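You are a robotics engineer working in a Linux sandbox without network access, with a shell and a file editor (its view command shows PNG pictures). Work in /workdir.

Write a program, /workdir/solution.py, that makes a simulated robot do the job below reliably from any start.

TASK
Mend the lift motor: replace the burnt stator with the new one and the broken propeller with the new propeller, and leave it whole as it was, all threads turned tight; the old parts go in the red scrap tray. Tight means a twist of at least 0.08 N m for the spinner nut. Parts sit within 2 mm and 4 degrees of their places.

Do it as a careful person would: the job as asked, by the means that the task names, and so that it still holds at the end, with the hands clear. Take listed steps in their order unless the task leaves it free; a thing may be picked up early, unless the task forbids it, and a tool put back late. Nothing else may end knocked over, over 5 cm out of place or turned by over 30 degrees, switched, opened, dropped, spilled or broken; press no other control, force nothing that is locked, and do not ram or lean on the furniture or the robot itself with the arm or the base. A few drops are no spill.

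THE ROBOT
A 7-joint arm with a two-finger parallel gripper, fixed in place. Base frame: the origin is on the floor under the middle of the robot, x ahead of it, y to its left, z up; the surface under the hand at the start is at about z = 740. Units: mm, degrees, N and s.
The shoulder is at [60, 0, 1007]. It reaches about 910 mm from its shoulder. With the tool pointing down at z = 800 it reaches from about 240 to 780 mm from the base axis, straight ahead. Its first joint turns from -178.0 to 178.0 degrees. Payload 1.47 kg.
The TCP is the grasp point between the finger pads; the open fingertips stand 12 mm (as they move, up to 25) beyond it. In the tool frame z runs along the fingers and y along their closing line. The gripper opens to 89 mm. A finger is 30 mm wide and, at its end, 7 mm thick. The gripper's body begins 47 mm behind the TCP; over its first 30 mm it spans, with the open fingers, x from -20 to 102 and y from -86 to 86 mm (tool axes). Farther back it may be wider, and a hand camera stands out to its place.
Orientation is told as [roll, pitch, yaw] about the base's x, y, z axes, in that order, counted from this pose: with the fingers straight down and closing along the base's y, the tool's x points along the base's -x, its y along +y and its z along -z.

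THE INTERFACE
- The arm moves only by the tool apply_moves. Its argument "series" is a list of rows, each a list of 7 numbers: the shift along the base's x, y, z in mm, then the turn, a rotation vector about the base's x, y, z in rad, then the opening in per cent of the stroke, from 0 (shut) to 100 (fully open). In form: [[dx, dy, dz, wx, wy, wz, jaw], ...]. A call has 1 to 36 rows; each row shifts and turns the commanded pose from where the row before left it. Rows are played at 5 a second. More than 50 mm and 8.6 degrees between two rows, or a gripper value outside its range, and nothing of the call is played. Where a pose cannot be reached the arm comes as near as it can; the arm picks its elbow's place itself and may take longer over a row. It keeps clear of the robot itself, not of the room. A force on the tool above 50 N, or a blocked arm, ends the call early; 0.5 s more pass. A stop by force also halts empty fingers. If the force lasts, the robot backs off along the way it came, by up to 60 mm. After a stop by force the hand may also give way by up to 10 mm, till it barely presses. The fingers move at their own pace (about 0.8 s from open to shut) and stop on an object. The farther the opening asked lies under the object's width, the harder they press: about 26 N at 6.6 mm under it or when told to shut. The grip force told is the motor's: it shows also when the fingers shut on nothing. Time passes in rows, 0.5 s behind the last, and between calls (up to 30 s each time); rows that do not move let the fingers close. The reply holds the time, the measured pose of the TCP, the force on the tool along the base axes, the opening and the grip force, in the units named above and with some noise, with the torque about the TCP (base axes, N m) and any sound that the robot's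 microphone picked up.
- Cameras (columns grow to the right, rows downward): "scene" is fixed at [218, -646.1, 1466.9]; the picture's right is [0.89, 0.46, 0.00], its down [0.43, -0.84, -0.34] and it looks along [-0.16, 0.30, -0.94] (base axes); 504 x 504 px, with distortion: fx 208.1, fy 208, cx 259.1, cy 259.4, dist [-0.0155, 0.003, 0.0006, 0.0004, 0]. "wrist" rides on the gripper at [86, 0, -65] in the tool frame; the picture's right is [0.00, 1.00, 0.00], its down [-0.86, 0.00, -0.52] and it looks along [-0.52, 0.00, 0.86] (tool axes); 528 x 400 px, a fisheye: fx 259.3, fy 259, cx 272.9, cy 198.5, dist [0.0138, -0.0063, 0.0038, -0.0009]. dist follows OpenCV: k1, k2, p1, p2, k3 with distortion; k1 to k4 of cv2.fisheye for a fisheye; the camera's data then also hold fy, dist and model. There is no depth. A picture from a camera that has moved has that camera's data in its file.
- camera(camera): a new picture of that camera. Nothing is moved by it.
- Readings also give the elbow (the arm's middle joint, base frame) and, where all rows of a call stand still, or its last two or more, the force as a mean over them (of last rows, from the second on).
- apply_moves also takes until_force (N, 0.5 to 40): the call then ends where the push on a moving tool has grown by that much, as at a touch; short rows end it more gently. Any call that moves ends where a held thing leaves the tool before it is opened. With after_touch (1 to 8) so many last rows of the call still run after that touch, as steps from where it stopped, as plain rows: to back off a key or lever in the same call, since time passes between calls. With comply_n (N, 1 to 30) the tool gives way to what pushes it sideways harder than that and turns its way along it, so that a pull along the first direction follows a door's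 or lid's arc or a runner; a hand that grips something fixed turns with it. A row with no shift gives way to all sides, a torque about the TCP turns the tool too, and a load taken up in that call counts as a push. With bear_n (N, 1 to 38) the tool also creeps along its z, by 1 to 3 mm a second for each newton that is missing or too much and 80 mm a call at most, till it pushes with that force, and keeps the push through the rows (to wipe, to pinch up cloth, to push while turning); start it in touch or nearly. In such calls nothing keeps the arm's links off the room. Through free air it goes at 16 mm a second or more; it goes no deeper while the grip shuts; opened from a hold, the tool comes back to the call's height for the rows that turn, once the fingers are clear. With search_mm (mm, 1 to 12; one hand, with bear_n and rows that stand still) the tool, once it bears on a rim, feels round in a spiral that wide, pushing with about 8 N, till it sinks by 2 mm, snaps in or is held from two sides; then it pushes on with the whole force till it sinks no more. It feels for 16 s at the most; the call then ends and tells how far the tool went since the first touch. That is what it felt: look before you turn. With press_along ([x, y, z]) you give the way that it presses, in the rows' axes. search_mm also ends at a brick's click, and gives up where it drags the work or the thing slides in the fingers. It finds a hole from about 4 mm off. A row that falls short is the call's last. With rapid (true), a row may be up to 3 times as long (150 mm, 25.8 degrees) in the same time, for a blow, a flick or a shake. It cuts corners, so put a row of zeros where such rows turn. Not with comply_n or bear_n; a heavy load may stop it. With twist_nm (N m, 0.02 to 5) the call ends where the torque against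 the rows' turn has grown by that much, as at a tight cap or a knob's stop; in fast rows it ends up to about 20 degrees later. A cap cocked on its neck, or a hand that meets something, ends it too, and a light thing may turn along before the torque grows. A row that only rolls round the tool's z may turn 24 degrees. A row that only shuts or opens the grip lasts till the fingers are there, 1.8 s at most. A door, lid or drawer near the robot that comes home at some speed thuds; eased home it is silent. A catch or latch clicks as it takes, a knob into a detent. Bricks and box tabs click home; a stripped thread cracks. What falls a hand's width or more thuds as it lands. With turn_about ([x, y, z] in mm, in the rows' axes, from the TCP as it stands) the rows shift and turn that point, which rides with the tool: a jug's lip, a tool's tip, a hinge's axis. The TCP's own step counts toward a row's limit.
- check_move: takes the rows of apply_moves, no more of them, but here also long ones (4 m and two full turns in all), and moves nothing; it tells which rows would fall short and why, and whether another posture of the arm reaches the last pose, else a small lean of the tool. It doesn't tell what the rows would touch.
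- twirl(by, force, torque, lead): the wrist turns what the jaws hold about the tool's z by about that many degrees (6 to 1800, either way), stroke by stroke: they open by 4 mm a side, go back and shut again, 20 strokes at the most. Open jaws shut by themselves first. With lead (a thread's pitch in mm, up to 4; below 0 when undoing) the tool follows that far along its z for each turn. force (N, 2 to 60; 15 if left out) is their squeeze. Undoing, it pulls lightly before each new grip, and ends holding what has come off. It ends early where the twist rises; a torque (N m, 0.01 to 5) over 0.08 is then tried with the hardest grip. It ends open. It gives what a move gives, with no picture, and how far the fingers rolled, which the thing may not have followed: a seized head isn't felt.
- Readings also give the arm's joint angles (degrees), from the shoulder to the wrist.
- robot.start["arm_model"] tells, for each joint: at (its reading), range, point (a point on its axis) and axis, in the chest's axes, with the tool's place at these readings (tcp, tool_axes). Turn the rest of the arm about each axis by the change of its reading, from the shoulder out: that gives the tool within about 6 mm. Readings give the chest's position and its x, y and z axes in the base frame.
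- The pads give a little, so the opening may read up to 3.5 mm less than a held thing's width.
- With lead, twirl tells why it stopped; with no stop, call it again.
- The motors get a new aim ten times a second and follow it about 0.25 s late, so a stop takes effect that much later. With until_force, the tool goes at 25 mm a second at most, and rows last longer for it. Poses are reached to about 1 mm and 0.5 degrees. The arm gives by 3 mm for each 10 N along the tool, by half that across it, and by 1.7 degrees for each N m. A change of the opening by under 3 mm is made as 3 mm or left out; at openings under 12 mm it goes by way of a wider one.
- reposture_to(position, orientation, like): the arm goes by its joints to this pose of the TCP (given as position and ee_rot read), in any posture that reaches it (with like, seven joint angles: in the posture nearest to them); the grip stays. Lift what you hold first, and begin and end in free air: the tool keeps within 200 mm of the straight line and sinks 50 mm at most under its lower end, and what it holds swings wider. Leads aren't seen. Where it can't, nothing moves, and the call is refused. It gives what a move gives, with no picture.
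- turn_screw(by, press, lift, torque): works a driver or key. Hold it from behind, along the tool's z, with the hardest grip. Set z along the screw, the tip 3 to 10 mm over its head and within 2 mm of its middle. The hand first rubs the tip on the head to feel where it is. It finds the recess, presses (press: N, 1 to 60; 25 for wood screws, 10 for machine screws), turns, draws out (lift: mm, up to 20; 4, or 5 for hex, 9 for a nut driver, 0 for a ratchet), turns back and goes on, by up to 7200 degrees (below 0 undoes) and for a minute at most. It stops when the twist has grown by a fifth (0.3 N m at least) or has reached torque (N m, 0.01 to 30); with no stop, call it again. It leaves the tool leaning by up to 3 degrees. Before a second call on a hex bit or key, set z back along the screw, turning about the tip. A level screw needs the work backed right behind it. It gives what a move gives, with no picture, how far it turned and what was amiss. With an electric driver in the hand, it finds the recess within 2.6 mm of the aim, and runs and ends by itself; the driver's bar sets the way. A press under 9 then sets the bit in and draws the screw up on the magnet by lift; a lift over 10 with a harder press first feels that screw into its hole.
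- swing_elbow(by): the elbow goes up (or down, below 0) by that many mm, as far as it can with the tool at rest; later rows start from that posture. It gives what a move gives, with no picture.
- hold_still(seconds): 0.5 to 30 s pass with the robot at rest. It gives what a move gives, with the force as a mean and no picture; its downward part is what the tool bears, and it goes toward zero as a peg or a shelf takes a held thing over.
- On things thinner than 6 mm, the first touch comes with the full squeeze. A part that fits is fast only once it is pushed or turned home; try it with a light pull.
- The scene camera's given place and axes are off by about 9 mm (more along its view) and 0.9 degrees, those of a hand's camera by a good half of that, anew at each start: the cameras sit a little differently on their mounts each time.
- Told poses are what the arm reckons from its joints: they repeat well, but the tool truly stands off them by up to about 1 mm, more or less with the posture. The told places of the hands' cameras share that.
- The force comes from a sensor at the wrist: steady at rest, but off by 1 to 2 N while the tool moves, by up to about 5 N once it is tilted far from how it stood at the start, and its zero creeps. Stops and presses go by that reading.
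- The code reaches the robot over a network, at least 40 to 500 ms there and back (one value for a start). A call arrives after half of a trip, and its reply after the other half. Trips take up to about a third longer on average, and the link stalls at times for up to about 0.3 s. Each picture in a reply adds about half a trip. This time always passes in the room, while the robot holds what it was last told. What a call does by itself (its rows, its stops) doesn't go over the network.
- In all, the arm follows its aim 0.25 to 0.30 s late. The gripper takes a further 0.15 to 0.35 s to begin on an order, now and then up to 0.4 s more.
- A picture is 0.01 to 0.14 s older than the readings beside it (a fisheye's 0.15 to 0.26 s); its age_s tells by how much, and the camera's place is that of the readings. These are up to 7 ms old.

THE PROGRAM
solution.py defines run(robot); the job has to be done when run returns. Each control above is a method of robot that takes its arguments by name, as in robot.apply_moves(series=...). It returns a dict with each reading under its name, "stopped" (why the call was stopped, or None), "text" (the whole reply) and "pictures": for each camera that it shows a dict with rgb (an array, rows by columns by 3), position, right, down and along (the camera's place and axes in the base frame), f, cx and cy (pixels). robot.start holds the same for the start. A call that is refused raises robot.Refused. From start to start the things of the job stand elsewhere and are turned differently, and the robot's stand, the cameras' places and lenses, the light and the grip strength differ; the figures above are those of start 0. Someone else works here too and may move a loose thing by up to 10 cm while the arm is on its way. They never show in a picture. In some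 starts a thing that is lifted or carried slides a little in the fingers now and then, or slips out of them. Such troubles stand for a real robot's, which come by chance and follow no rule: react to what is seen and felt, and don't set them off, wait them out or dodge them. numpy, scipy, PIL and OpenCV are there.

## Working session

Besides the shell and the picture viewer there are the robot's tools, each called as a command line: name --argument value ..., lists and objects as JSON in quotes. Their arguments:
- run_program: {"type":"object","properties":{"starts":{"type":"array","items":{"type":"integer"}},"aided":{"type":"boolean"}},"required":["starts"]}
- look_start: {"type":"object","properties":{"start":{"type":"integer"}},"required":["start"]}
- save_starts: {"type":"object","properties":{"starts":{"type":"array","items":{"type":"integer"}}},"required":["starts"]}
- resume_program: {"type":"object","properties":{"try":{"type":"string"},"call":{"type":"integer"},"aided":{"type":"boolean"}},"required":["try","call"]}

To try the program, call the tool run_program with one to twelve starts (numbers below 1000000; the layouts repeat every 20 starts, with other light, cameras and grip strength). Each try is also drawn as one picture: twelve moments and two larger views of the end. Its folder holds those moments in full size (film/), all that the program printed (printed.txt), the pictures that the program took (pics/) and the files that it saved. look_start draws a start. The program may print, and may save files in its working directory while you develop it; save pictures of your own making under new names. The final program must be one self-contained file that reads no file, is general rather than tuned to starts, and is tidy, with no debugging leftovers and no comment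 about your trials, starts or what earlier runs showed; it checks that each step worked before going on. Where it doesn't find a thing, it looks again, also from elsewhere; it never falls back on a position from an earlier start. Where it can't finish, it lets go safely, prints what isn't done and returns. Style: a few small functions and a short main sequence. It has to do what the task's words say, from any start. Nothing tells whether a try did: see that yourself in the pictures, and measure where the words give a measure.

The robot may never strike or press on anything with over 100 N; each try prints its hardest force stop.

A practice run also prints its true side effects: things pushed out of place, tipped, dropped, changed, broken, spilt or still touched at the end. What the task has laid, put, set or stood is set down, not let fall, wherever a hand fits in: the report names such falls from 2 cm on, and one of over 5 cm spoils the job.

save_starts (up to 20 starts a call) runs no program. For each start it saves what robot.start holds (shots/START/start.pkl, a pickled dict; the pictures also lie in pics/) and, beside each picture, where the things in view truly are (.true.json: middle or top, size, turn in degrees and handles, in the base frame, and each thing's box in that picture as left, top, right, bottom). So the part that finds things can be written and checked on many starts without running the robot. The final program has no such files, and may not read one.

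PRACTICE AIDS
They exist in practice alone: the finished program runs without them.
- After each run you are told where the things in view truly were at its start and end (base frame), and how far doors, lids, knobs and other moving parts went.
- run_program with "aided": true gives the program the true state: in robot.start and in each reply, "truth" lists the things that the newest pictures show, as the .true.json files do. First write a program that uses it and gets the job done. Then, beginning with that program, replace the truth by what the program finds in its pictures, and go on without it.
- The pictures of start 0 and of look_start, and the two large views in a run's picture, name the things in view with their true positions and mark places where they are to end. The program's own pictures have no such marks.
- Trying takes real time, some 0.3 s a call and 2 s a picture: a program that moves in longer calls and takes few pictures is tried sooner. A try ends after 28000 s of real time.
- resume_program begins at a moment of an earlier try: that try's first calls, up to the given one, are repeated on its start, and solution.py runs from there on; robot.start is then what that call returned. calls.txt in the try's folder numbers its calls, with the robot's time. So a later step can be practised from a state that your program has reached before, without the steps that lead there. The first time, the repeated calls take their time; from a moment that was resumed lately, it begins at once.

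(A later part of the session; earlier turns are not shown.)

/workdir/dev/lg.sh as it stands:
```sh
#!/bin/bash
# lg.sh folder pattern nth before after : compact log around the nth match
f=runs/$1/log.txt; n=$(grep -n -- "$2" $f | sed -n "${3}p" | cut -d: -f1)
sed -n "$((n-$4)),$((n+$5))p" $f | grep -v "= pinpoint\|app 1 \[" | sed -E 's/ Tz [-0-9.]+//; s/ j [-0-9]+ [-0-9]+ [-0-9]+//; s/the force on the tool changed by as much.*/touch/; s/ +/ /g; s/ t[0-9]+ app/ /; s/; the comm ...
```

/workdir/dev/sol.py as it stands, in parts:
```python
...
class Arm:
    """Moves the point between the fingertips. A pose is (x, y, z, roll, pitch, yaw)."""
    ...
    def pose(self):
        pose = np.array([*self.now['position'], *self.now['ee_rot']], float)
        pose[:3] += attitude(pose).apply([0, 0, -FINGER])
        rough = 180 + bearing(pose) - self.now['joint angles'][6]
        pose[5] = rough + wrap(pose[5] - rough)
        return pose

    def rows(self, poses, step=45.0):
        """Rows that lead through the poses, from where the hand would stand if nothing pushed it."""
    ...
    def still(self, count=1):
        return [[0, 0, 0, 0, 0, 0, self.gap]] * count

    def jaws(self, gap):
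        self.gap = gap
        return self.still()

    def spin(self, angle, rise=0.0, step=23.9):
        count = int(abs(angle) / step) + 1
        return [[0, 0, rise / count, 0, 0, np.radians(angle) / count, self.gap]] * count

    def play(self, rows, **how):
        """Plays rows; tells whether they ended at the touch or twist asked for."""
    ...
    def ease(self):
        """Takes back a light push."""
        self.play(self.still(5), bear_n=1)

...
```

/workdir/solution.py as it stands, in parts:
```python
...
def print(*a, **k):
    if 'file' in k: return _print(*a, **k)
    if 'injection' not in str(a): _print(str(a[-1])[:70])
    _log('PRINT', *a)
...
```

run_program --starts '[2,8,15,19,5,13]' --aided true

```text
start 2: the program ran to its end; ended at 1000 s after 350 calls; force stops 0; side effects: lift block was pushed out of place; picture: runs/029_start2/film.png
truly, at the start (base frame, mm): new stator middle [415.0, -418.0, 753.0], turned -131.0 degrees; new propeller middle [609.0, -433.0, 766.0], turned 135.0 degrees; propeller collar middle [436.0, -542.0, 816.0], turned -135.0 degrees; motor bell middle [436.0, -542.0, 802.0], turned -135.0 degrees; spinner nut middle [436.0, -542.0, 833.0], turned -135.0 degrees; burnt stator middle [436.0, -542.0, 785.0], turned -135.0 degrees; broken propeller middle [445.0, -530.0, 806.0], turned -127.0 degrees; lift scrap top [314.0, -714.0, 753.0], turned -135.0 degrees
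truly, at the end (base frame, mm): new stator middle [418.0, -409.0, 752.0], turned -146.0 degrees; new propeller middle [609.0, -433.0, 766.0], turned 135.0 degrees; propeller collar middle [280.0, -475.0, 744.0], turned 157.0 degrees; motor bell middle [324.0, -419.0, 793.0], turned -103.0 degrees; spinner nut middle [233.0, -521.0, 752.0], turned -10.0 degrees; burnt stator middle [323.0, -419.0, 776.0], turned -39.0 degrees; broken propeller middle [332.0, -708.0, 758.0], turned 135.0 degrees; lift scrap top [314.0, -714.0, 753.0], turned -135.0 degrees; blue project board middle [461.0, -567.0, 756.0], turned -135.0 degrees; motor test block middle [324.0, -419.0, 762.0], turned -39.0 degrees; red scrap tray middle [314.0, -714.0, 761.0], turned -135.0 degrees; lift motor leaflet middle [637.0, -764.0, 873.0], turned -128.0 degrees
the bell came loose under the spinner nut
the bell does not come up
the bell does not come up
the bell does not come up
the bell does not come up
stopped in row 15: the held thing left the tool; the commanded pose is
the bell does not come up
the bell does not come up
the bell does not come up
the bell cannot be found
the bell does not come up
the bell does not come up
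the bell does not come up
Not done: take off the bell; scrap the burnt stator; fit the new stato

start 8: the program ran to its end; ended at 455 s after 210 calls; force stops 0; side effects: none; picture: runs/029_start8/film.png
truly, at the start (base frame, mm): new stator middle [503.0, -347.0, 756.0], turned -9.0 degrees; new propeller middle [716.0, -327.0, 766.0], turned 135.0 degrees; motor bell middle [542.0, -436.0, 802.0], turned -135.0 degrees; spinner nut middle [542.0, -436.0, 833.0], turned -135.0 degrees; broken propeller middle [551.0, -424.0, 806.0], turned -127.0 degrees; lift scrap top [420.0, -608.0, 753.0], turned -135.0 degrees; landing pad middle [243.0, -757.0, 764.0], its own corners [[245.0, -767.0, 741.0], [253.0, -642.0, 750.0], [271.0, -712.0, 830.0], [236.0, -911.0, 741.0]], 19% lying open
truly, at the end (base frame, mm): new stator middle [503.0, -347.0, 756.0], turned -9.0 degrees; new propeller middle [716.0, -327.0, 766.0], turned 135.0 degrees; propeller collar middle [341.0, -412.0, 779.0], turned 28.0 degrees; motor bell middle [341.0, -412.0, 766.0], turned 51.0 degrees; spinner nut middle [341.0, -412.0, 798.0], turned 66.0 degrees; burnt stator middle [542.0, -437.0, 785.0], turned -135.0 degrees; broken propeller middle [329.0, -420.0, 770.0], turned 36.0 degrees; lift scrap top [420.0, -608.0, 753.0], turned -135.0 degrees; motor test block middle [543.0, -437.0, 771.0], turned -135.0 degrees; red scrap tray middle [420.0, -608.0, 761.0], turned -135.0 degrees; blue project board middle [567.0, -461.0, 756.0], turned -135.0 degrees; landing pad middle [243.0, -757.0, 764.0], its own corners [[245.0, -767.0, 741.0], [253.0, -642.0, 750.0], [271.0, -712.0, 830.0], [236.0, -911.0, 741.0]], 19% lying open
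the bell does not snap home
the bell does not snap home
the bell does not snap home
the bell does not snap home
the bell does not snap home
the bell does not snap home
the bell came loose under the spinner nut
the spinner nut found no rest
the spinner nut found no rest
the spinner nut found no rest
the spinner nut found no rest
the spinner nut found no rest
the spinner nut found no rest
the spinner nut found no rest
the spinner nut found no rest
the spinner nut found no rest
the spinner nut found no rest
the spinner nut found no rest
the spinner nut found no rest
the spinner nut found no rest
the spinner nut found no rest
the spinner nut found no rest
the spinner nut found no rest
the spinner nut found no rest
the spinner nut found no rest
the spinner nut found no rest
the spinner nut found no rest
Not done: take off the spinner nut; take off the collar; scrap the bro

start 15: the program ran to its end; ended at 487 s after 185 calls; force stops 0; side effects: none; picture: runs/029_start15/film.png
truly, at the start (base frame, mm): new stator middle [481.0, -354.0, 753.0], turned 82.0 degrees; new propeller middle [716.0, -327.0, 766.0], turned 135.0 degrees; propeller collar middle [542.0, -436.0, 816.0], turned -135.0 degrees; motor bell middle [542.0, -436.0, 802.0], turned -135.0 degrees; spinner nut middle [542.0, -436.0, 833.0], turned -135.0 degrees; burnt stator middle [542.0, -436.0, 785.0], turned -135.0 degrees; broken propeller middle [551.0, -424.0, 806.0], turned -127.0 degrees; lift scrap top [420.0, -608.0, 753.0], turned -135.0 degrees
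truly, at the end (base frame, mm): new stator middle [482.0, -354.0, 753.0], turned 82.0 degrees; new propeller middle [716.0, -327.0, 766.0], turned 135.0 degrees; propeller collar middle [542.0, -437.0, 816.0], turned 159.0 degrees; motor bell middle [543.0, -437.0, 802.0], turned 165.0 degrees; spinner nut middle [543.0, -437.0, 834.0], turned 44.0 degrees; burnt stator middle [543.0, -437.0, 785.0], turned -135.0 degrees; broken propeller middle [557.0, -440.0, 806.0], turned 166.0 degrees; lift scrap top [420.0, -609.0, 753.0], turned -135.0 degrees; motor test block middle [543.0, -437.0, 771.0], turned -135.0 degrees; blue project board middle [567.0, -462.0, 756.0], turned -135.0 degrees; red scrap tray middle [420.0, -609.0, 761.0], turned -135.0 degrees; lift motor leaflet middle [741.0, -655.0, 873.0], turned -138.0 degrees
the bell does not snap home
the bell does not snap home
the bell does not snap home
the bell does not snap home
the bell does not snap home
the bell does not snap home
the bell does not snap home
the bell does not snap home
the bell does not snap home
the bell does not snap home
the bell does not snap home
the bell does not snap home
Not done: take off the spinner nut; take off the collar; scrap the bro

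start 19: the program ran to its end; ended at 449 s after 185 calls; force stops 0; side effects: none; picture: runs/029_start19/film.png
truly, at the start (base frame, mm): new stator middle [558.0, -496.0, 756.0], turned -77.0 degrees; new propeller middle [609.0, -433.0, 766.0], turned 135.0 degrees; propeller collar middle [436.0, -542.0, 816.0], turned -135.0 degrees; motor bell middle [436.0, -542.0, 802.0], turned -135.0 degrees; spinner nut middle [436.0, -542.0, 833.0], turned -135.0 degrees; burnt stator middle [436.0, -542.0, 785.0], turned -135.0 degrees; broken propeller middle [445.0, -530.0, 806.0], turned -127.0 degrees; lift scrap top [314.0, -714.0, 753.0], turned -135.0 degrees; motor test block middle [436.0, -542.0, 771.0], turned -135.0 degrees
truly, at the end (base frame, mm): new stator middle [558.0, -496.0, 756.0], turned -77.0 degrees; new propeller middle [610.0, -433.0, 766.0], turned 135.0 degrees; propeller collar middle [436.0, -543.0, 816.0], turned 154.0 degrees; motor bell middle [437.0, -543.0, 802.0], turned 160.0 degrees; spinner nut middle [437.0, -543.0, 834.0], turned 39.0 degrees; burnt stator middle [437.0, -543.0, 785.0], turned -135.0 degrees; broken propeller middle [451.0, -548.0, 806.0], turned 160.0 degrees; lift scrap top [314.0, -715.0, 753.0], turned -135.0 degrees; motor test block middle [437.0, -543.0, 771.0], turned -135.0 degrees; blue project board middle [461.0, -568.0, 756.0], turned -135.0 degrees; red scrap tray middle [314.0, -715.0, 761.0], turned -135.0 degrees; lift motor leaflet middle [642.0, -742.0, 873.0], turned -134.0 degrees
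the bell does not snap home
the bell does not snap home
the bell does not snap home
the bell does not snap home
the bell does not snap home
the bell does not snap home
the bell does not snap home
the bell does not snap home
the bell does not snap home
the bell does not snap home
the bell does not snap home
the bell does not snap home
Not done: take off the spinner nut; take off the collar; scrap the bro

start 5: the program ran to its end; ended at 402 s after 185 calls; force stops 0; side effects: none; picture: runs/029_start5/film.png
truly, at the start (base frame, mm): new stator middle [408.0, -334.0, 747.0], turned -80.0 degrees; new propeller middle [645.0, -398.0, 766.0], turned 135.0 degrees; propeller collar middle [472.0, -507.0, 816.0], turned -135.0 degrees; motor bell middle [472.0, -507.0, 802.0], turned -135.0 degrees; spinner nut middle [472.0, -507.0, 833.0], turned -135.0 degrees; broken propeller middle [481.0, -495.0, 806.0], turned -127.0 degrees; lift scrap top [349.0, -679.0, 753.0], turned -135.0 degrees
truly, at the end (base frame, mm): new stator middle [408.0, -334.0, 747.0], turned -80.0 degrees; new propeller middle [645.0, -398.0, 766.0], turned 135.0 degrees; propeller collar middle [471.0, -507.0, 816.0], turned 157.0 degrees; motor bell middle [472.0, -507.0, 802.0], turned 162.0 degrees; spinner nut middle [472.0, -507.0, 834.0], turned 43.0 degrees; burnt stator middle [472.0, -508.0, 785.0], turned -135.0 degrees; broken propeller middle [486.0, -511.0, 806.0], turned 163.0 degrees; lift scrap top [349.0, -679.0, 753.0], turned -135.0 degrees; motor test block middle [472.0, -508.0, 771.0], turned -135.0 degrees; blue project board middle [497.0, -532.0, 756.0], turned -135.0 degrees; red scrap tray middle [349.0, -679.0, 761.0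], turned -135.0 degrees; lift motor leaflet middle [680.0, -704.0, 873.0], turned -135.0 degrees
the bell does not snap home
the bell does not snap home
the bell does not snap home
the bell does not snap home
the bell does not snap home
the bell does not snap home
the bell does not snap home
the bell does not snap home
the bell does not snap home
the bell does not snap home
the bell does not snap home
the bell does not snap home
Not done: take off the spinner nut; take off the collar; scrap the bro

start 13: the program ran to its end; ended at 797 s after 385 calls; force stops 0; side effects: lift block was pushed out of place; picture: runs/029_start13/film.png
truly, at the start (base frame, mm): new stator middle [572.0, -296.0, 756.0], turned -16.0 degrees; new propeller middle [716.0, -327.0, 766.0], turned 135.0 degrees; motor bell middle [542.0, -436.0, 802.0], turned -135.0 degrees; spinner nut middle [542.0, -436.0, 833.0], turned -135.0 degrees; broken propeller middle [551.0, -424.0, 806.0], turned -127.0 degrees; lift scrap top [420.0, -608.0, 753.0], turned -135.0 degrees; motor test block middle [542.0, -436.0, 771.0], turned -135.0 degrees; blue project board middle [567.0, -461.0, 756.0], turned -135.0 degrees
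truly, at the end (base frame, mm): new stator middle [572.0, -297.0, 756.0], turned -16.0 degrees; new propeller middle [716.0, -327.0, 766.0], turned 135.0 degrees; propeller collar middle [387.0, -368.0, 744.0], turned 157.0 degrees; motor bell middle [442.0, -314.0, 797.0], turned -125.0 degrees; spinner nut middle [339.0, -414.0, 752.0], turned -23.0 degrees; burnt stator middle [443.0, -314.0, 779.0], turned -64.0 degrees; broken propeller middle [437.0, -603.0, 758.0], turned 133.0 degrees; lift scrap top [420.0, -608.0, 753.0], turned -135.0 degrees; motor test block middle [443.0, -315.0, 765.0], turned -64.0 degrees; blue project board middle [567.0, -461.0, 756.0], turned -135.0 degrees; red scrap tray middle [420.0, -608.0, 761.0], turned -135.0 degrees; lift motor leaflet middle [760.0, -616.0, 873.0], turned -135.0 degrees
the bell came loose under the spinner nut
the fingers met something over the broken propeller
the fingers met something over the broken propeller
the bell does not come up
the bell found no rest
the bell found no rest
the bell found no rest
the bell found no rest
the bell found no rest
the bell found no rest
the bell found no rest
the bell found no rest
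the bell found no rest
the bell found no rest
the bell found no rest
the bell found no rest
the bell found no rest
the bell found no rest
the bell found no rest
the bell found no rest
the bell found no rest
the bell found no rest
the bell found no rest
the bell found no rest
the bell found no rest
the bell found no rest
the bell found no rest
the bell found no rest
the bell found no rest
the bell found no rest
the bell found no rest
the bell found no rest
the bell found no rest
the bell found no rest
the bell found no rest
the bell found no rest
the bell found no rest
the bell found no rest
the bell found no rest
the bell found no rest
the bell found no rest
the bell found no rest
the bell found no rest
the bell found no rest
the bell found no rest
the bell found no rest
the bell found no rest
the bell found no rest
Not done: take off the bell; scrap the burnt stator; fit the new stato
```

```bash
cd /workdir; dev/lg.sh runs/029_start5 'INJECT pop' 1 6 40 | cut -c1-230
```

```text
grep: runs/runs/029_start5/log.txt: No such file or directory
sed: invalid option -- '6'
Usage: sed [OPTION]... {script-only-if-no-other-script} [input-file]...

  -n, --quiet, --silent
                 suppress automatic printing of pattern space
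      --debug
                 annotate program execution
  -e script, --expression=script
                 add the script to the commands to be executed
  -f script-file, --file=script-file
                 add the contents of script-file to the commands to be executed
  --follow-symlinks
                 follow symlinks when processing in place
  -i[SUFFIX], --in-place[=SUFFIX]
                 edit files in place (makes backup if SUFFIX supplied)
  -l N, --line-length=N
                 specify the desired line-wrap length for the 'l' command
  --posix
                 disable all GNU extensions.
  -E, -r, --regexp-extended
                 use extended regular expressions in the script
                 (for portability use POSIX -E).
  -s, --separate
                 consider files as separate rather than as a single,
                 continuous long stream.
      --sandbox
                 operate in sandbox mode (disable e/r/w commands).
  -u, --unbuffered
                 load minimal amounts of data from the input files and flush
                 the output buffers more often
  -z, --null-data
                 separate lines by NUL characters
      --help     display this help and exit
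      --version  output version information and exit

If no -e, --expression, -f, or --file option is given, then the first
non-option argument is taken as the sed script to interpret.  All
remaining arguments are names of input files; if no input files are
specified, then the standard input is read.

GNU sed home page: <https://www.gnu.org/software/sed/>.
General help using GNU software: <https://www.gnu.org/gethelp/>.
```

```bash
cd /workdir; dev/lg.sh runs/029_start2 'INJECT pop' 1 2 40 | cut -c1-230; grep -n "take\|bell" runs/029_start2/log.txt | head -20 | cut -c1-200
```

```text
44:> snap_bell
50:PRINT Setback: the bell came loose under the spinner nut
117:  = pinpoint bell 0.69 [ 437.  -542.2  799. ] on 776 tilt [0. 0.] off 0.7
155:> put_aside bell
156:> grasp bell
164:PRINT Setback: the bell does not come up
172:> put_aside bell
173:> locate bell
176:  = pinpoint bell 0.66 [ 435.8 -541.2  799. ] on 776 tilt [0. 0.] off 6.9
177:  = pinpoint bell 0.66 [ 436.  -540.9  799. ] on 776 tilt [0. 0.] off 1.7
178:  = search bell True [ 436.  -540.9  776. ] [0. 0.]
183:  = settle bell 0.65 [ 435.5 -541.   799. ] on 776 tilt [0. 0.]
184:  = pinpoint bell 0.66 [ 435.3 -540.7  799. ] on 776 tilt [0. 0.] off 0.4
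185:  = locate bell [ 435.3 -540.7  776. ] mid [ 435.3 -540.7  802. ] tilt [0. 0.] head 11.5 TRUE [435.0, -541.0, 802.0] foot 776.0 yaw 162.0 tilt 0
186:  = best_grasp bell uv [-2.   0.5] room -7.6 shift 7 yaw 165 z 782.0
187:> grasp bell
195:PRINT Setback: the bell does not come up
203:> put_aside bell
204:> locate bell
207:  = pinpoint bell 0.66 [ 434.5 -540.1  799. ] on 776 tilt [0. 0.] off 6.5grep: runs/runs/029_start2/log.txt: No such file or directory
sed: invalid option -- '2'
Usage: sed [OPTION]... {script-only-if-no-other-script} [input-file]...

  -n, --quiet, --silent
                 suppress automatic printing of pattern space
      --debug
                 annotate program execution
  -e script, --expression=script
                 add the script to the commands to be executed
  -f script-file, --file=script-file
                 add the contents of script-file to the commands to be executed
  --follow-symlinks
                 follow symlinks when processing in place
  -i[SUFFIX], --in-place[=SUFFIX]
                 edit files in place (makes backup if SUFFIX supplied)
  -l N, --line-length=N
                 specify the desired line-wrap length for the 'l' command
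  --posix
                 disable all GNU extensions.
  -E, -r, --regexp-extended
                 use extended regular expressions in the script
                 (for portability use POSIX -E).
  -s, --separate
                 consider files as separate rather than as a single,
                 continuous long stream.
      --sandbox
                 operate in sandbox mode (disable e/r/w commands).
  -u, --unbuffered
                 load minimal amounts of data from the input files and flush
                 the output buffers more often
  -z, --null-data
                 separate lines by NUL characters
      --help     display this help and exit
      --version  output version information and exit

If no -e, --expression, -f, or --file option is given, then the first
non-option argument is taken as the sed script to interpret.  All
remaining arguments are names of input files; if no input files are
specified, then the standard input is read.

GNU sed home page: <https://www.gnu.org/software/sed/>.
General help using GNU software: <https://www.gnu.org/gethelp/>.
```

```bash
cd /workdir; dev/lg.sh 029_start5 'INJECT pop' 1 6 36 | cut -c1-230
```

```text
 20  15 [ 471.1 -507.6 848. ] [ 0.4 0. -80.5] F [ 2.8 -0.1 -0.2] gap 19.4 
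 21  14 [ 470.5 -507.8 848.4] [ 0.1 0.2 -21.4] F [-0.3 -0.2 0. ] gap 29.5 
 22  2 [ 471.9 -507.6 848.1] [ 0.1 0.2 -20.8] F [ 0. -0.6 0. ] gap 20.9 
 23  15 [ 471.5 -507.9 849.4] [ -0.1 -0.2 -80.9] F [-0.3 0.1 -0.2] gap 20.9 
 24  14 [ 471.7 -507.8 849.8] [ 0.1 0. -21.2] F [-0.1 -0.3 0. ] gap 29.5 
 25  2 [ 471.5 -507.3 848.5] [ 0.2 0.1 -20.5] F [-0.2 1.5 0. ] gap 20.9 
INJECT pop
 26  5 until=14 [ 471.6 -507.7 855.5] [ 0.1 0. -20.6] F [ 0.2 0. -1.1] gap 20.9 heard: pop
 28  2 [ 471.4 -506.9 849.2] [ 0.1 -0.1 -21.1] F [0. 0.4 0. ] gap 20.9 
 29  15 [ 471.8 -507.6 849.5] [ -0.3 0. -80.7] F [-0.2 0. 0. ] gap 20.5 
 30  14 [ 471.4 -507.2 849.7] [ -0.1 -0.1 -21.5] F [-0.7 0.2 -0.2] gap 29.5 
> snap_bell
 31  33 [ 471.9 -507.4 894.7] [ -0.1 -0.3 -134.8] F [-0.2 0. 0.1] gap 29.5 
 33  12 until=3.0 [ 471.4 -507.7 872.9] [ 0.1 0.1 -134.8] F [-0.5 0.2 0.7] gap 0.0 row 12: touch
 34  8 bear_=23 [ 473.6 -509.8 871.2] [ 1.2 0.1 -134.8] F [-1.6 1.5 17.1] gap 0.0 
 35  8 bear_=30 [ 473. -509.3 871.1] [ 1.6 0. -134.8] F [-1.9 1.5 28.7] gap 0.0 
 36  8 bear_=37 [ 472.2 -508.8 870.8] [ 1.9 -0.1 -134.9] F [-1.9 1.4 35.5] gap 0.0 
 37  2 [ 466.2 -501.1 888.3] [ -0.5 0.2 -134.8] F [ 0. -0.4 0.5] gap 0.0 
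PRINT Setback: the bell does not snap home
> recover
 38  2 [ 466.2 -501.1 888.5] [ -0.5 0.2 -134.8] F [-0.2 -0.2 -0.1] gap 0.0 
 39  3 [ 466.1 -501.1 928.5] [ -0.5 0.2 -134.8] F [-0.4 0.2 -0.8] gap 10.1 
 40  4 [ 471.3 -507.9 893.9] [ 0.1 -0.1 -135.3] F [-0.1 -0.5 -0.2] gap 10.1 
 41 camera TRUE [471.0, -507.0, 834.0] foot 822.0 yaw 43.0 tilt 0
 = sight_motor [ 471.5 -507.7 820. ]
> put_aside spinner nut
> unscrew
 42  5 [ 471.8 -508.3 849.5] [ -0.3 0.2 -135.3] F [-0.1 -0.1 0. ] gap 33.8 
 43  12 [ 471.6 -507.8 849.1] [ -0.1 0. -21. ] F [ 0.1 -0.3 0. ] gap 29.9 
> snap_bell
 44  33 [ 471.9 -507.9 894.2] [ -0.1 -0.1 -134.6] F [ 0. -0.2 -0.2] gap 29.9 
 46  12 until=3.0 [ 472.1 -508.3 871.6] [ -0.1 -0.1 -134.6] F [-0.3 -0.1 0.9] gap 0.0 row 12: touch
 47  8 bear_=23 [ 473.6 -510.7 871.4] [ 1.3 0.1 -134.9] F [-1.6 1. 17.9] gap 0.0 
 48  8 bear_=30 [ 472.8 -509.8 871.2] [ 1.4 -0.1 -134.9] F [-2. 1.5 28.5] gap 0.0 
 49  8 bear_=37 [ 472.4 -508.7 870.9] [ 0.6 -0.3 -135. ] F [-1.8 1.8 35.4] gap 0.0 
 50  2 [ 466.1 -501.3 888.1] [ -1.6 0. -135. ] F [-0.1 0.2 0.7] gap 0.0 
PRINT Setback: the bell does not snap home
> recover
 51  2 [ 466.2 -501.4 888.5] [ -1.7 0. -135. ] F [-0.1 0. 0.2] gap 0.0 
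```

```bash
cd /workdir; dev/lg.sh 029_start2 'INJECT pop' 1 2 22 | cut -c1-230; sed -n 155,165p runs/029_start2/log.txt | cut -c1-230
```

```text
 24  14 [ 436.9 -542.3 849.2] [ 0.1 0.3 -25.7] F [-1. -0.1 -0.6] gap 29.6 
 25  2 [ 436.6 -542.4 848. ] [ -0.1 -0.2 -25. ] F [-0.5 0.3 -0.2] gap 20.8 
INJECT pop
 26  4 until=14 [ 437. -542.5 856.8] [ -0.1 -0.3 -25. ] F [ 0.2 -0.2 -1.3] gap 20.8 heard: pop
 28  2 [ 436.4 -542. 849.3] [ 0.1 0.2 -25. ] F [ 0. 0. -0.1] gap 20.8 
 29  15 [ 436.1 -542. 850.1] [ 0.2 0.1 -85.2] F [ 0.8 -0.7 -0.4] gap 20.8 
 30  14 [ 435.8 -542.2 850.7] [ 0.2 0. -25.6] F [-0.3 0. -0.2] gap 29.6 
> snap_bell
 31  34 [ 436. -542.2 893.6] [ 0.1 0.1 -135.5] F [-0.5 -0.3 -0.5] gap 29.6 
 33  12 until=3.0 [ 436.4 -542.6 872.4] [ 0. 0.1 -136. ] F [-0.2 -0.2 0.5] gap 0.0 row 12: touch
 34  8 bear_=23 [ 438.3 -544.8 871.1] [ 0.9 -0.3 -136. ] F [-0.9 1.3 17.1] gap 0.0 heard: snap
 35  2 [ 435.7 -539.9 900.2] [ -0.7 -0.2 -136. ] F [-0.3 -0.1 -1. ] gap 0.0 
PRINT Setback: the bell came loose under the spinner nut
> recover
 36  2 [ 435.5 -540.2 900.7] [ -0.7 -0.2 -136. ] F [-0.3 -0.3 -0.6] gap 0.0 
 37  3 [ 435.2 -540.5 940.3] [ -0.7 0.3 -136. ] F [-0.1 0.2 -0.7] gap 9.9 
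 38  5 [ 436.1 -542.9 894.1] [ 0. -0.2 -136.1] F [ 0.1 -0.3 -0.6] gap 9.9 
 39 camera TRUE [436.0, -542.0, 834.0] foot 822.0 yaw 42.0 tilt 0
 = sight_motor [ 436.3 -542.5 820. ]
> put_aside spinner nut
> unscrew
 40  5 [ 436.8 -541.5 849. ] [ 0. -0.2 -136.1] F [-0.2 -0.2 -0.3] gap 33.9 
> put_aside bell
> grasp bell
  108 t254 app 7 [ 436.6 -541.8  874.2] [   0.    -0.4 -136.1] F [-0.1 -0.2 -0.6] Tz 0.0 gap 62.1 j 8 -6 -96 
  109 t257 app 14 until=4 [ 436.6 -543.7  806.8] [   0.     0.1 -136.1] F [ 0.   0.  -0.1] Tz 0.0 gap 62.1 j 7 -6 -96 
  110 t258 app 1 [ 436.  -543.2  807.3] [   0.1    0.1 -136.1] F [-0.1  0.   0. ] Tz 0.01 gap 62.1 j 7 -6 -96 
  111 t259 app 1 [ 435.9 -543.   806.9] [   0.     0.1 -136.1] F [ 0.1  0.  -0.1] Tz 0.0 gap 62.1 j 7 -6 -96 
  112 t260 app 1 [ 436.8 -542.4  807. ] [   0.     0.1 -136.1] F [ 0.  -0.1 -0.1] Tz 0.0 gap 62.1 j 7 -6 -96 
  113 t262 app 1 [ 436.7 -542.4  807.2] [   0.     0.1 -136.2] F [-0.1 -0.   0. ] Tz -0.02 gap 47.7 j 7 -6 -96 
  114 t264 app 5 until=12 [ 435.8 -541.   807.3] [  -0.2    0.2 -136.2] F [-1.8  2.4  0. ] Tz 0.0 gap 47.7 j 7 -6 -96 row 5: the force on the tool changed by as much a
PRINT Setback: the bell does not come up
> recover
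```

```bash
cd /workdir; sed -n 36,50p runs/029_start5/log.txt | cut -c1-250; echo; grep -n "until=12\|heard" runs/029_start2/log.txt | cut -c1-260; echo;  grep -n "until=12\|heard" runs/029_start13/log.txt | cut -c1-260; echo;  grep -n "until=12\|heard" runs/029_start8/log.txt | cut -c1-260
```

```text
  23 t47 app 15 [ 471.5 -507.9  849.4] [ -0.1  -0.2 -80.9] F [-0.3  0.1 -0.2] Tz -0.02 gap 20.9 j 24 -19 -140 
  24 t50 app 14 [ 471.7 -507.8  849.8] [  0.1   0.  -21.2] F [-0.1 -0.3  0. ] Tz 0.01 gap 29.5 j -31 24 138 
  25 t52 app 2 [ 471.5 -507.3  848.5] [  0.2   0.1 -20.5] F [-0.2  1.5  0. ] Tz 0.01 gap 20.9 j -30 24 137 
INJECT pop
  26 t54 app 5 until=14 [ 471.6 -507.7  855.5] [  0.1   0.  -20.6] F [ 0.2  0.  -1.1] Tz 0.0 gap 20.9 j -31 24 137  heard: pop
  27 t55 app 1 [ 471.6 -507.9  856.8] [  0.1   0.  -20.6] F [-0.1 -0.1 -0.5] Tz 0.0 gap 29.5 j -31 24 137 
  28 t56 app 2 [ 471.4 -506.9  849.2] [  0.1  -0.1 -21.1] F [0.  0.4 0. ] Tz 0.0 gap 20.9 j -31 24 138 
  29 t60 app 15 [ 471.8 -507.6  849.5] [ -0.3   0.  -80.7] F [-0.2  0.   0. ] Tz 0.0 gap 20.5 j 23 -18 -141 
  30 t64 app 14 [ 471.4 -507.2  849.7] [ -0.1  -0.1 -21.5] F [-0.7  0.2 -0.2] Tz -0.01 gap 29.5 j -29 23 139 
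> snap_bell
  31 t71 app 33 [ 471.9 -507.4  894.7] [  -0.1   -0.3 -134.8] F [-0.2  0.   0.1] Tz 0.0 gap 29.5 j 11 -8 -92 
  32 t72 app 1 [ 471.8 -507.4  894.7] [  -0.1   -0.3 -134.8] F [-0.2 -0.1  0.2] Tz 0.0 gap 0.0 j 11 -8 -92 
  33 t75 app 12 until=3.0 [ 471.4 -507.7  872.9] [   0.1    0.1 -134.8] F [-0.5  0.2  0.7] Tz 0.0 gap 0.0 j 11 -8 -92 row 12: the force on the tool changed by as much 
  34 t78 app 8 bear_=23 [ 473.6 -509.8  871.2] [   1.2    0.1 -134.8] F [-1.6  1.5 17.1] Tz 0.0 gap 0.0 j 11 -8 -92 
  35 t80 app 8 bear_=30 [ 473.  -509.3  871.1] [   1.6    0.  -134.8] F [-1.9  1.5 28.7] Tz 0.0 gap 0.0 j 11 -8 -92 

39:  26 t57 app 4 until=14 [ 437.  -542.5  856.8] [ -0.1  -0.3 -25. ] F [ 0.2 -0.2 -1.3] Tz 0.01 gap 20.8 j -31 25 137  heard: pop
48:  34 t82 app 8 bear_=23 [ 438.3 -544.8  871.1] [   0.9   -0.3 -136. ] F [-0.9  1.3 17.1] Tz 0.01 gap 0.0 j 12 -9 -94  heard: snap
163:  114 t264 app 5 until=12 [ 435.8 -541.   807.3] [  -0.2    0.2 -136.2] F [-1.8  2.4  0. ] Tz 0.0 gap 47.7 j 7 -6 -96 row 5: the force on the tool changed by as much a
194:  131 t302 app 4 until=12 [ 430.9 -533.3  807.1] [ -0.1  -0.2 119. ] F [-1.6  2.   0. ] Tz -0.02 gap 48.0 j -12 10 0 row 4: the force on the tool changed by as much a
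226:  148 t348 app 4 until=12 [ 434.9 -538.2  807. ] [  -0.1   -0.1 -150.9] F [-1.6  2.4 -0.4] Tz 0.01 gap 48.0 j 2 -2 -83 row 4: the force on the tool changed by as much a
258:  165 t390 app 5 until=12 [ 434.2 -539.1  806.7] [   0.2    0.  -136.1] F [-1.6  1.7 -0.2] Tz -0.02 gap 47.7 j 4 -4 -97 row 5: the force on the tool changed by as much a
286:  179 t423 app 5 until=12 [ 428.7 -533.8  807.2] [ -0.2  -0.3 134.1] F [ 3.7 -1.6 -9.1] Tz 0.07 gap 47.7 j -11 10 -15 
341:  207 t525 app 5 until=12 [ 340.  -430.2  788.3] [  0.3   0.3 -43.9] F [-0.4  0.4 -2.7] Tz -0.03 gap 47.2 j -35 24 150 row 5: the force on the tool changed by as much a
432:  257 t695 app 4 until=12 [ 334.4 -425.3  793. ] [ -0.1   0.4 -75.7] F [-2.   2.8 -0.5] Tz -0.03 gap 48.0 j 34 -22 -146 row 4: the force on the tool changed by as much a
462:  272 t737 app 4 until=12 [ 331.3 -418.   795.8] [  0.    0.4 -25.5] F [-3.8  6.  -0.2] Tz -0.03 gap 47.2 j -4 2 147 row 4: the force on the tool changed by as much a
541:  310 t894 app 4 until=12 [ 332.7 -423.2  793.1] [ -0.1 -25.3 126.5] F [-3.3  5.8 -0.8] Tz -0.03 gap 48.0 j 14 -10 3 row 4: the force on the tool changed by as much a
571:  326 t943 app 5 until=12 [ 327.6 -412.   792.5] [ -0.1 -24.8 -90. ] F [-1.   2.4  0.8] Tz 0.01 gap 47.2 j 21 -67 -87 row 5: the force on the tool changed by as much a
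604:  344 t986 app 5 until=12 [ 328.  -423.6  787.5] [  0.4  -0.3 -46.3] F [ 1.  -2.4 -5.3] Tz -0.05 gap 46.7 j -8 6 164 row 5: the force on the tool changed by as much a

39:  26 t59 app 5 until=14 [ 542.6 -436.6  857. ] [ -0.1   0.1 -12.2] F [ 0.1  0.3 -1. ] Tz 0.0 gap 20.0 j -29 22 138  heard: pop
48:  34 t84 app 8 bear_=23 [ 544.4 -438.2  871. ] [   0.8    0.1 -136.2] F [-1.4  1.7 17.3] Tz 0.01 gap 0.0 j 11 -8 -82  heard: snap
357:  213 t559 app 5 until=12 [ 541.1 -436.3  806.9] [   0.     0.  -135.9] F [0.  0.2 0.3] Tz -0.01 gap 47.7 j 5 -4 -84 row 5: the force on the tool changed by as much a
385:  227 t600 app 5 until=12 [ 533.7 -431.5  807.9] [ -0.2  -0.5 148.9] F [ 3.4 -0.9 -9.1] Tz 0.03 gap 47.7 j -8 6 -15 

40:  26 t64 app 4 until=14 [ 542.1 -436.3  857.8] [ -0.1   0.2 -11.9] F [-0.4  1.3 -1.1] Tz -0.01 gap 20.1 j -28 22 139  heard: pop
```

```bash
cd /workdir; grep -h "until=12" runs/02[1578]_start*/log.txt | cut -c1-200 | awk '{ $1=""; print }' | head -50; ls runs/029_start2 | head -5; grep -n "^114\|^113" runs/029_start2/calls.txt | cut -c1-600
```

```text
 t252 app 5 until=12 [591.1 -24.3 815.8] [ 0.2 -0.3 -90. ] F [ 0.6 0.7 -0.8] Tz -0.01 gap 48.0 j 13 -8 -87 heard: pop
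 t286 app 5 until=12 [592.1 -24.2 814.6] [ 0.1 -0.1 44.7] F [ 0.3 0.2 -0.9] Tz -0.01 gap 48.0 j -13 8 127
 t372 app 4 until=12 [391.8 -29.2 788.1] [ 0.2 -24.9 -90.3] F [ 0.2 0.4 -1.3] Tz -0.01 gap 47.5 j -3 -42 -48
 t429 app 5 until=12 [330.7 -14.6 779.1] [ 0.2 0. -90.2] F [-0.3 0.6 -0.7] Tz 0.01 gap 48.0 j -24 -14 -83
 t539 app 5 until=12 [435.4 -14.9 779.3] [ 0. 0. -90.] F [-0.3 0.7 -0.6] Tz 0.01 gap 47.5 j -20 3 -95
 t586 app 5 until=12 [508.7 -19.6 788.3] [ -0.2 0.1 -150.1] F [-0.2 0.8 -0.6] Tz 0.02 gap 47.3 j -28 13 -42
 t249 app 5 until=12 [ 436.8 -472.4 814.9] [ -0.1 -0.2 -134.9] F [ 0.4 0.9 -0.6] Tz -0.01 gap 48.0 j 19 -14 -88 heard: pop
 t349 app 5 until=12 [ 331.3 -353.5 778.8] [ -0.1 0.2 -135. ] F [ 0. 0. -0.3] Tz 0.0 gap 48.0 j 19 -9 -91
 t301 app 5 until=12 [ 471.3 -437.4 814.4] [ -0.1 0.3 -135.9] F [-0.1 -0.1 -0.7] Tz 0.01 gap 48.0 j 16 -11 -84 heard: pop
 t490 app 5 until=12 [ 368.7 -317.7 778.7] [ 0. -0.1 -136.1] F [ 0.1 -0.3 -0.8] Tz 0.0 gap 48.0 j 24 -12 -81
 t530 app 5 until=12 [ 418.8 -376.1 788.1] [ -0.1 0. 148.7] F [-0.1 -0.2 -0.9] Tz 0.01 gap 47.2 j 12 -8 -10
 t355 app 5 until=12 [ 436.4 -401.3 814.7] [ 0.2 -0.2 -136. ] F [-0.1 0.2 -1. ] Tz 0.0 gap 48.0 j -1 0 -91 heard: pop
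 t489 app 4 until=12 [ 336.2 -281.7 778.8] [ 0. 0.1 -135.9] F [-0.4 -0.5 -1.3] Tz 0.01 gap 48.0 j 9 -2 -88
 t530 app 4 until=12 [ 340.8 -289.3 779.6] [ -0.1 0.2 -136.1] F [-0.2 -0.7 -1.6] Tz 0.01 gap 48.0 j 3 0 -90
 t154 app 5 until=12 [ 435.8 -400.1 814.6] [ 0.1 0. -135. ] F [ 0.7 -0.7 -1. ] Tz 0.01 gap 47.9 j 6 -4 -89 heard: pop
 t274 app 4 until=12 [ 332.4 -281.9 779.6] [ 0. 0. -135.] F [-0.3 -0.1 -0.8] Tz 0.0 gap 47.9 j 10 -3 -89
 t952 app 5 until=12 [ 471.3 -366.1 815.2] [ -0.1 0. -134.9] F [-0.6 1.9 -0.1] Tz 0.03 gap 47.9 j 40 -27 -69 heard: pop
 t1074 app 5 until=12 [ 368.4 -247.9 778.7] [ 0.2 0. -134.8] F [-0.5 0.3 -0.5] Tz 0.03 gap 47.9 j 25 -7 -78
 t400 app 5 until=12 [ 401.2 -577.9 814.6] [ 0.2 0.2 -135.1] F [-0.3 0. -0.8] Tz 0.01 gap 48.0 j 10 -8 -100 heard: pop
 t520 app 4 until=12 [ 297.4 -459.4 779.3] [ 0. -0.2 -134.8] F [ 0. 0.6 -0.8] Tz 0.0 gap 48.0 j 12 -9 -102
 t263 app 5 until=12 [ 436.9 -471.5 814.7] [ 0.3 -0.4 -135. ] F [-0.2 -0.1 -0.4] Tz 0.0 gap 48.1 j 18 -14 -88 heard: pop
 t400 app 5 until=12 [ 333.6 -354.4 779.6] [ 0.1 0.1 -135.2] F [-0.4 -0.2 -0.1] Tz -0.01 gap 48.1 j 20 -10 -90
 t441 app 5 until=12 [ 354.4 -377.3 779.9] [ 0. -0.1 134.8] F [-0.5 0. -0.1] Tz -0.01 gap 48.1 j 5 -3 -4
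 t705 app 5 until=12 [592.2 -26.2 814.9] [ 0. 0.2 -90. ] F [ 0.8 -0.2 -0.7] Tz -0.01 gap 48.0 j -7 4 -96 heard: pop
 t811 app 5 until=12 [435.7 -16.7 779.4] [ 0.1 0.1 -89.9] F [ 1. -0.4 -0.7] Tz 0.0 gap 48.0 j 2 0 -93
calls.txt
film
film.png
log.txt
pics
113:113 261.9 s apply_moves
114:114 264.0 s apply_moves
```

```bash
cd /workdir; grep -n "heard: pop" runs/0[12][0-9]_start*/log.txt | grep -v "until=12\|until=14" | cut -c1-260; echo; n=$(grep -n "heard: pop" runs/028_start2/log.txt | head -1 | cut -d: -f1); sed -n "$((n-14)),$((n+8))p" runs/028_start2/log.txt | cut -c1-220
```

```text
runs/020_start0/log.txt:100:  57 t146 apply 6  [365.5, -542.4, 833.5] [0.0, 0.1, -134.7] F [-0.2, -0.2, -1.0] Tz 0.0 gap 48.0 j [15, -11, -100]  heard: pop
runs/020_start14/log.txt:92:  51 t145 apply 7  [592.2, -24.5, 833.5] [0.1, -0.2, -89.8] F [0.0, 0.3, -0.8] Tz 0.0 gap 48.0 j [8, -4, -90]  heard: pop
runs/020_start19/log.txt:90:  49 t142 apply 7  [437.3, -542.7, 833.9] [-0.1, -0.1, -135.0] F [0.0, -0.2, -1.1] Tz 0.02 gap 48.0 j [16, -13, -93]  heard: pop
runs/020_start3/log.txt:90:  49 t148 apply 7  [401.8, -507.0, 833.6] [-0.1, -0.1, -136.0] F [0.1, 0.0, -0.7] Tz 0.01 gap 47.9 j [11, -8, -95]  heard: pop
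runs/020_start4/log.txt:90:  49 t131 apply 6  [592.0, -24.8, 833.8] [0.1, -0.1, -90.1] F [0.4, 0.2, -0.9] Tz 0.0 gap 48.0 j [7, -4, -90]  heard: pop
runs/020_start8/log.txt:94:  53 t155 apply 7  [540.7, -436.5, 833.4] [0.1, 0.2, -136.0] F [-0.2, 0.7, -0.4] Tz -0.01 gap 48.0 j [13, -10, -81]  heard: pop
runs/021_start0/log.txt:99:  71 t166 app 8 [ 365.7 -541.9  843. ] [  -0.3    0.  -135.1] F [-0.3 -0.4 -1. ] Tz 0.0 gap 48.0 j 11 -8 -101  heard: pop
runs/021_start11/log.txt:97:  69 t164 app 8 [ 436.1 -470.7  843.9] [  -0.1    0.  -136.3] F [ 0.1  0.  -0.2] Tz -0.01 gap 48.0 j 10 -7 -91  heard: pop
runs/021_start14/log.txt:173:  110 t255 app 8 [592.  -24.7 844. ] [  0.    0.1 -90. ] F [0.  0.4 0. ] Tz -0.01 gap 37.2 j 1 0 -92 row 8: the held thing left the tool heard: pop
runs/021_start15/log.txt:95:  67 t187 app 8 [ 542.1 -435.9  844. ] [   0.1   -0.1 -136.1] F [ 0.   0.  -0.8] Tz 0.0 gap 47.9 j 12 -10 -81  heard: pop
runs/021_start19/log.txt:98:  70 t171 app 8 [ 437.6 -543.3  843.7] [  -0.3   -0.1 -135. ] F [ 0.   0.  -0.5] Tz 0.01 gap 48.0 j 11 -9 -95  heard: pop
runs/021_start2/log.txt:101:  73 t166 app 8 [ 436.6 -542.3  843.8] [   0.     0.4 -136. ] F [-0.4 -0.3 -1. ] Tz 0.01 gap 48.0 j 10 -8 -95  heard: pop
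runs/021_start3/log.txt:151:  100 t232 app 8 [ 400.9 -506.5  843.6] [   0.    -0.2 -136.1] F [-0.1 -0.4 -0.6] Tz 0.0 gap 47.9 j 18 -12 -92  heard: pop
runs/021_start4/log.txt:98:  70 t155 app 8 [592.8 -25.6 844.3] [  0.2   0.  -89.8] F [ 0.2  0.2 -0.7] Tz 0.0 gap 48.0 j 9 -4 -90  heard: pop
runs/022_start1/log.txt:172:  114 t258 app 8 [ 471.8 -365.9  844.6] [  -0.2    0.1 -135.1] F [ 0.   0.1 -0.8] Tz 0.02 gap 47.9 j 24 -13 -78  heard: pop
runs/022_start10/log.txt:92:  70 t167 app 8 [ 401.4 -576.8  844.2] [   0.     0.4 -135. ] F [-0.4 -0.1 -0.6] Tz 0.01 gap 48.0 j 11 -8 -100  heard: pop
runs/022_start14/log.txt:151:  103 t243 app 8 [592.1 -24.6 844. ] [  0.1   0.3 -89.9] F [ 0.   0.2 -0.6] Tz -0.01 gap 48.0 j 12 -5 -89  heard: pop
runs/022_start5/log.txt:91:  69 t161 app 7 [ 471.7 -507.4  843.9] [   0.1   -0.1 -135.2] F [-0.3  0.  -0.9] Tz 0.0 gap 47.9 j 10 -8 -91  heard: pop
runs/022_start7/log.txt:91:  69 t160 app 8 [ 399.7 -436.3  843.7] [  -0.1    0.1 -136. ] F [-0.1  0.2 -0.8] Tz -0.01 gap 47.9 j 5 -3 -94  heard: pop
runs/022_start9/log.txt:115:  80 t187 app 7 [ 435.4 -400.7  843.5] [   0.     0.  -135.1] F [-0.3 -0.2 -0.8] Tz 0.01 gap 47.9 j 3 -2 -91  heard: pop
runs/024_start12/log.txt:101:  77 t174 app 5 until=15 [ 436.7 -471.4  814.5] [   0.2   -0.3 -135.1] F [-0.1  0.  -0.6] Tz 0.0 gap 48.1 j 11 -8 -91  heard: pop
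runs/024_start14/log.txt:93:  71 t182 app 5 until=15 [591.6 -25.  814.6] [ -0.2  -0.1 -90. ] F [-0.1  0.2 -0.9] Tz 0.0 gap 48.0 j 9 -5 -89  heard: pop
runs/024_start16/log.txt:100:  74 t178 app 5 until=15 [ 436.7 -472.   815.3] [   0.3   -0.1 -135. ] F [ 1.7 -1.3 -1.2] Tz 0.01 gap 48.0 j 11 -8 -91  heard: pop
runs/024_start16/log.txt:186:  130 t300 app 6 bear_=1 [ 434.9 -471.2  794. ] [  -0.6   -0.1 -138.3] F [ 5.5 -7.   5.1] Tz 0.01 gap 46.8 j 14 -12 -86  heard: pop
runs/024_start17/log.txt:98:  73 t183 app 5 until=15 [ 471.6 -437.4  815.1] [  -0.1    0.  -135.6] F [-0.7  0.6 -0.5] Tz 0.01 gap 48.0 j 10 -8 -86  heard: pop
runs/024_start18/log.txt:98:  73 t165 app 5 until=15 [ 400.6 -507.2  814.7] [  -0.1    0.  -136. ] F [-0.4 -0.1 -1. ] Tz 0.01 gap 48.1 j 10 -8 -96  heard: pop
runs/024_start19/log.txt:102:  77 t178 app 5 until=15 [ 436.9 -542.4  815.1] [  -0.1   -0.2 -135.1] F [-0.1  0.  -0.8] Tz 0.02 gap 48.0 j 10 -9 -95  heard: pop
runs/024_start3/log.txt:179:  126 t300 app 5 until=15 [ 401.4 -506.7  815.3] [   0.1    0.1 -135.7] F [-0.6  0.8 -0.2] Tz -0.01 gap 47.9 j 0 0 -101  heard: pop
runs/024_start4/log.txt:97:  74 t160 app 5 until=15 [591.9 -25.7 814.8] [ -0.2   0.  -90.1] F [ 0.4  0.1 -0.8] Tz 0.0 gap 48.0 j 9 -5 -89  heard: pop
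runs/028_start2/log.txt:42:  30 t69 app 14 [ 436.  -542.5  850.6] [  0.2   0.2 -25.1] F [-0.2 -0.3  0. ] Tz 0.0 gap 30.1 j -30 24 138  heard: pop

> unscrew
  17 t28 app 1 [ 436.4 -542.   847.2] [ 0.   0.3 44.1] F [ 0.   0.1 -0.3] Tz 0.01 gap 34.4 j -18 14 74 
  18 t29 app 4 [ 436.2 -541.6  847.6] [  0.2   0.2 -25.4] F [-0.3  0.3 -0.1] Tz 0.01 gap 30.4 j -30 24 138 
  19 t31 app 2 [ 436.6 -542.5  847.3] [  0.   -0.3 -25.1] F [ 0.4 -0.5  0.6] Tz 0.11 gap 20.0 j -30 25 138 
  20 t35 app 15 [ 436.3 -542.7  848.1] [ -0.1  -0.1 -85. ] F [-0.1 -0.5  0.1] Tz 0.02 gap 20.0 j 23 -18 -141 
  21 t39 app 14 [ 436.2 -542.5  847.8] [  0.   -0.1 -25.3] F [-0.2 -0.3 -0.2] Tz 0.01 gap 30.1 j -29 24 138 
  22 t41 app 2 [ 436.3 -542.7  848. ] [  0.   -0.1 -25.2] F [ 0. -1.  0.] Tz -0.02 gap 20.8 j -29 24 138 
  23 t45 app 15 [ 436.5 -542.3  848.7] [ -0.2  -0.1 -85.1] F [-0.2 -0.8 -1.5] Tz -0.03 gap 20.8 j 24 -19 -140 
  24 t48 app 14 [ 437.7 -542.4  849.5] [  0.   -0.1 -25.3] F [-0.2 -0.2 -0.2] Tz 0.0 gap 29.6 j -31 25 138 
  25 t50 app 2 [ 436.  -542.1  848.4] [  0.   -0.1 -25.1] F [-0.3  0.8  0. ] Tz 0.02 gap 20.8 j -31 25 137 
  26 t54 app 15 [ 436.5 -541.7  849.3] [  0.    0.3 -85. ] F [ 1.9  0.1 -0.1] Tz 0.01 gap 20.8 j 23 -18 -141 
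  27 t58 app 14 [ 435.5 -541.9  849.8] [ -0.1   0.1 -25.4] F [-0.1  0.  -0.1] Tz 0.01 gap 29.6 j -30 24 138 
  28 t60 app 2 [ 436.6 -542.7  848.9] [ -0.1   0.1 -25.3] F [ 0.6 -0.9 -0.3] Tz 0.01 gap 20.0 j -30 24 138 
  29 t65 app 15 [ 436.3 -542.6  850. ] [  0.    0.  -85.3] F [ 0.4 -0.4 -1.5] Tz 0.02 gap 20.0 j 24 -19 -140 
  30 t69 app 14 [ 436.  -542.5  850.6] [  0.2   0.2 -25.1] F [-0.2 -0.3  0. ] Tz 0.0 gap 30.1 j -30 24 138  heard: pop
  31 t71 app 2 [ 436.4 -542.2  850.9] [ -0.5  -0.1 -25.1] F [-0.9 -0.1  0.2] Tz 0.0 gap 20.8 j -31 24 138 
  32 t74 app 15 [ 436.5 -542.6  851.7] [ -0.3  -0.1 -85. ] F [-0.3 -0.1 -0.8] Tz 0.0 gap 20.8 j 23 -18 -141 
  33 t79 app 14 [ 436.5 -542.5  851.8] [ -0.2  -0.2 -25.5] F [-0.3  0.1 -0.7] Tz 0.0 gap 30.1 j -30 23 138 
  34 t80 app 2 [ 436.7 -542.2  850.6] [  0.    0.3 -25.2] F [-0.1 -0.2 -0.2] Tz 0.01 gap 20.8 j -29 23 138 
  35 t84 app 15 [ 436.3 -542.1  851.7] [  0.    0.1 -84.9] F [-0.3 -0.2 -1.3] Tz 0.0 gap 20.3 j 24 -19 -141 
  36 t88 app 14 [ 436.6 -542.3  852.1] [ -0.2   0.2 -25.4] F [-0.2 -0.4 -0.2] Tz 0.0 gap 29.6 j -31 24 138 
  37 t90 app 2 [ 436.7 -542.4  852.5] [  0.3   0.  -25.2] F [ 0.  -0.4  0. ] Tz 0.0 gap 20.0 j -30 25 138 
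  38 t93 app 15 [ 436.4 -542.1  853.4] [  0.2  -0.3 -85.1] F [ 0.1 -0.4 -0.6] Tz 0.0 gap 20.0 j 23 -18 -141 
```

```bash
cd /workdir; cat dev/sol.py > solution.py; cat >> solution.py <<'E'


np.set_printoptions(precision=1, suppress=True, linewidth=220)
def run(robot):
    arm = Arm(robot)
    def show(tag):
        r = arm.now
        print(tag, arm.pose, np.array(r['contact_force']), r['ft_torque'][2], r['finger_gap'], r['stopped'], [l for l in r['text'].splitlines() if 'heard' in l])
    def truth():
        t = {t['name']: t for t in robot.camera(camera='wrist')['truth']}
        print('   ', [(k[:6], t[k]['foot_top_z'][0], t[k]['yaw']) for k in ('spinner nut', 'motor bell', 'broken propeller') if k in t])
    yaw = arm.pose[5]
    truth()
    for F in (4, 7, 10):
        arm.play(arm.rows([np.array([471.6, -507.6, 824.5, 0, 0, yaw])]) + arm.jaws(0)); show('grip')
        arm.play(arm.still(3) + arm.spin(300) + arm.still(1), bear_n=F); show(f'spun {F}')
        arm.ease()
        arm.play(arm.jaws(30) + arm.spin(yaw - arm.pose[5])); show('back')
        truth()
E
```

```text
(no output)
```

resume_program --try "029_start5" --call 30 --aided true

```text
start 5: the program ran to its end; ended at 98 s after 16 calls; force stops 0; side effects: none; picture: runs/030_start5/film.png
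truly, at the start (base frame, mm): new stator middle [408.0, -334.0, 747.0], turned -80.0 degrees; new propeller middle [645.0, -398.0, 766.0], turned 135.0 degrees; propeller collar middle [472.0, -507.0, 816.0], turned -135.0 degrees; motor bell middle [472.0, -507.0, 802.0], turned -135.0 degrees; spinner nut middle [472.0, -507.0, 833.0], turned -135.0 degrees; broken propeller middle [481.0, -495.0, 806.0], turned -127.0 degrees; lift scrap top [349.0, -679.0, 753.0], turned -135.0 degrees
truly, at the end (base frame, mm): new stator middle [408.0, -334.0, 747.0], turned -80.0 degrees; new propeller middle [645.0, -398.0, 766.0], turned 135.0 degrees; propeller collar middle [472.0, -507.0, 817.0], turned 173.0 degrees; motor bell middle [472.0, -508.0, 803.0], turned 180.0 degrees; spinner nut middle [472.0, -508.0, 838.0], turned -147.0 degrees; burnt stator middle [472.0, -507.0, 785.0], turned -135.0 degrees; broken propeller middle [487.0, -507.0, 808.0], turned -179.0 degrees; lift scrap top [349.0, -679.0, 753.0], turned -135.0 degrees; motor test block middle [472.0, -507.0, 771.0], turned -135.0 degrees; blue project board middle [496.0, -532.0, 756.0], turned -135.0 degrees; red scrap tray middle [349.0, -679.0, 761.0], turned -135.0 degrees; lift motor leaflet middle [680.0, -704.0, 873.0], turned -135.0 degrees; landing pad middle [172.0, -828.0, 764.0], its own corners [[174.0, -838.0, 741.0], [182.0, -712.0, 750.0], [201.0, -783.0, 830.0], [165.0, -982.0, 741.0]], 19% lying open
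    [('spinne', 823.0, 43.0), ('motor ', 778.0, 161.0), ('broken', 802.0, 162.0)]
grip [ 471.5 -508.   825.3   -0.1   -0.1  -21.3] [-0.2  0.2  0.1] 0.01 20.2 None []
spun 4 [ 471.7 -508.   826.1   -0.1    0.   278.7] [-1.5  1.8  4.9] -0.01 20.2 None []
back [ 472.3 -507.6  826.3   -0.1    0.2  -21.5] [-0.3 -0.4 -0.1] 0.0 29.9 None []
    [('spinne', 824.0, -16.0), ('motor ', 778.0, 173.0), ('broken', 802.0, 174.0)]
grip [ 470.8 -507.4  824.3   -0.1    0.2  -21.4] [-0.4  0.1  0.1] 0.0 20.9 None []
spun 7 [ 471.6 -507.3  825.1    0.2    0.   278.6] [-2.6  4.3  7.5] -0.01 20.9 None []
back [ 470.8 -507.8  824.9    0.2   -0.1  -21.4] [-0.6 -0.1 -0.2] 0.01 29.9 None []
    [('spinne', 825.0, -76.0), ('motor ', 778.0, 176.0), ('broken', 802.0, 177.0)]
grip [ 471.8 -507.6  824.6   -0.1   -0.1  -21.4] [-0.8  0.2  0.1] 0.0 20.9 None []
spun 10 [ 472.2 -507.8  824.2   -0.1   -0.1  278.4] [-3.9  4.2 11.3] -0.01 20.2 None []
back [ 472.  -507.8  824.5   -0.1    0.   -21.7] [-0.3 -0.5  0.1] 0.0 29.9 None []
    [('spinne', 826.0, -147.0), ('motor ', 778.0, 180.0), ('broken', 802.0, -179.0)]
```

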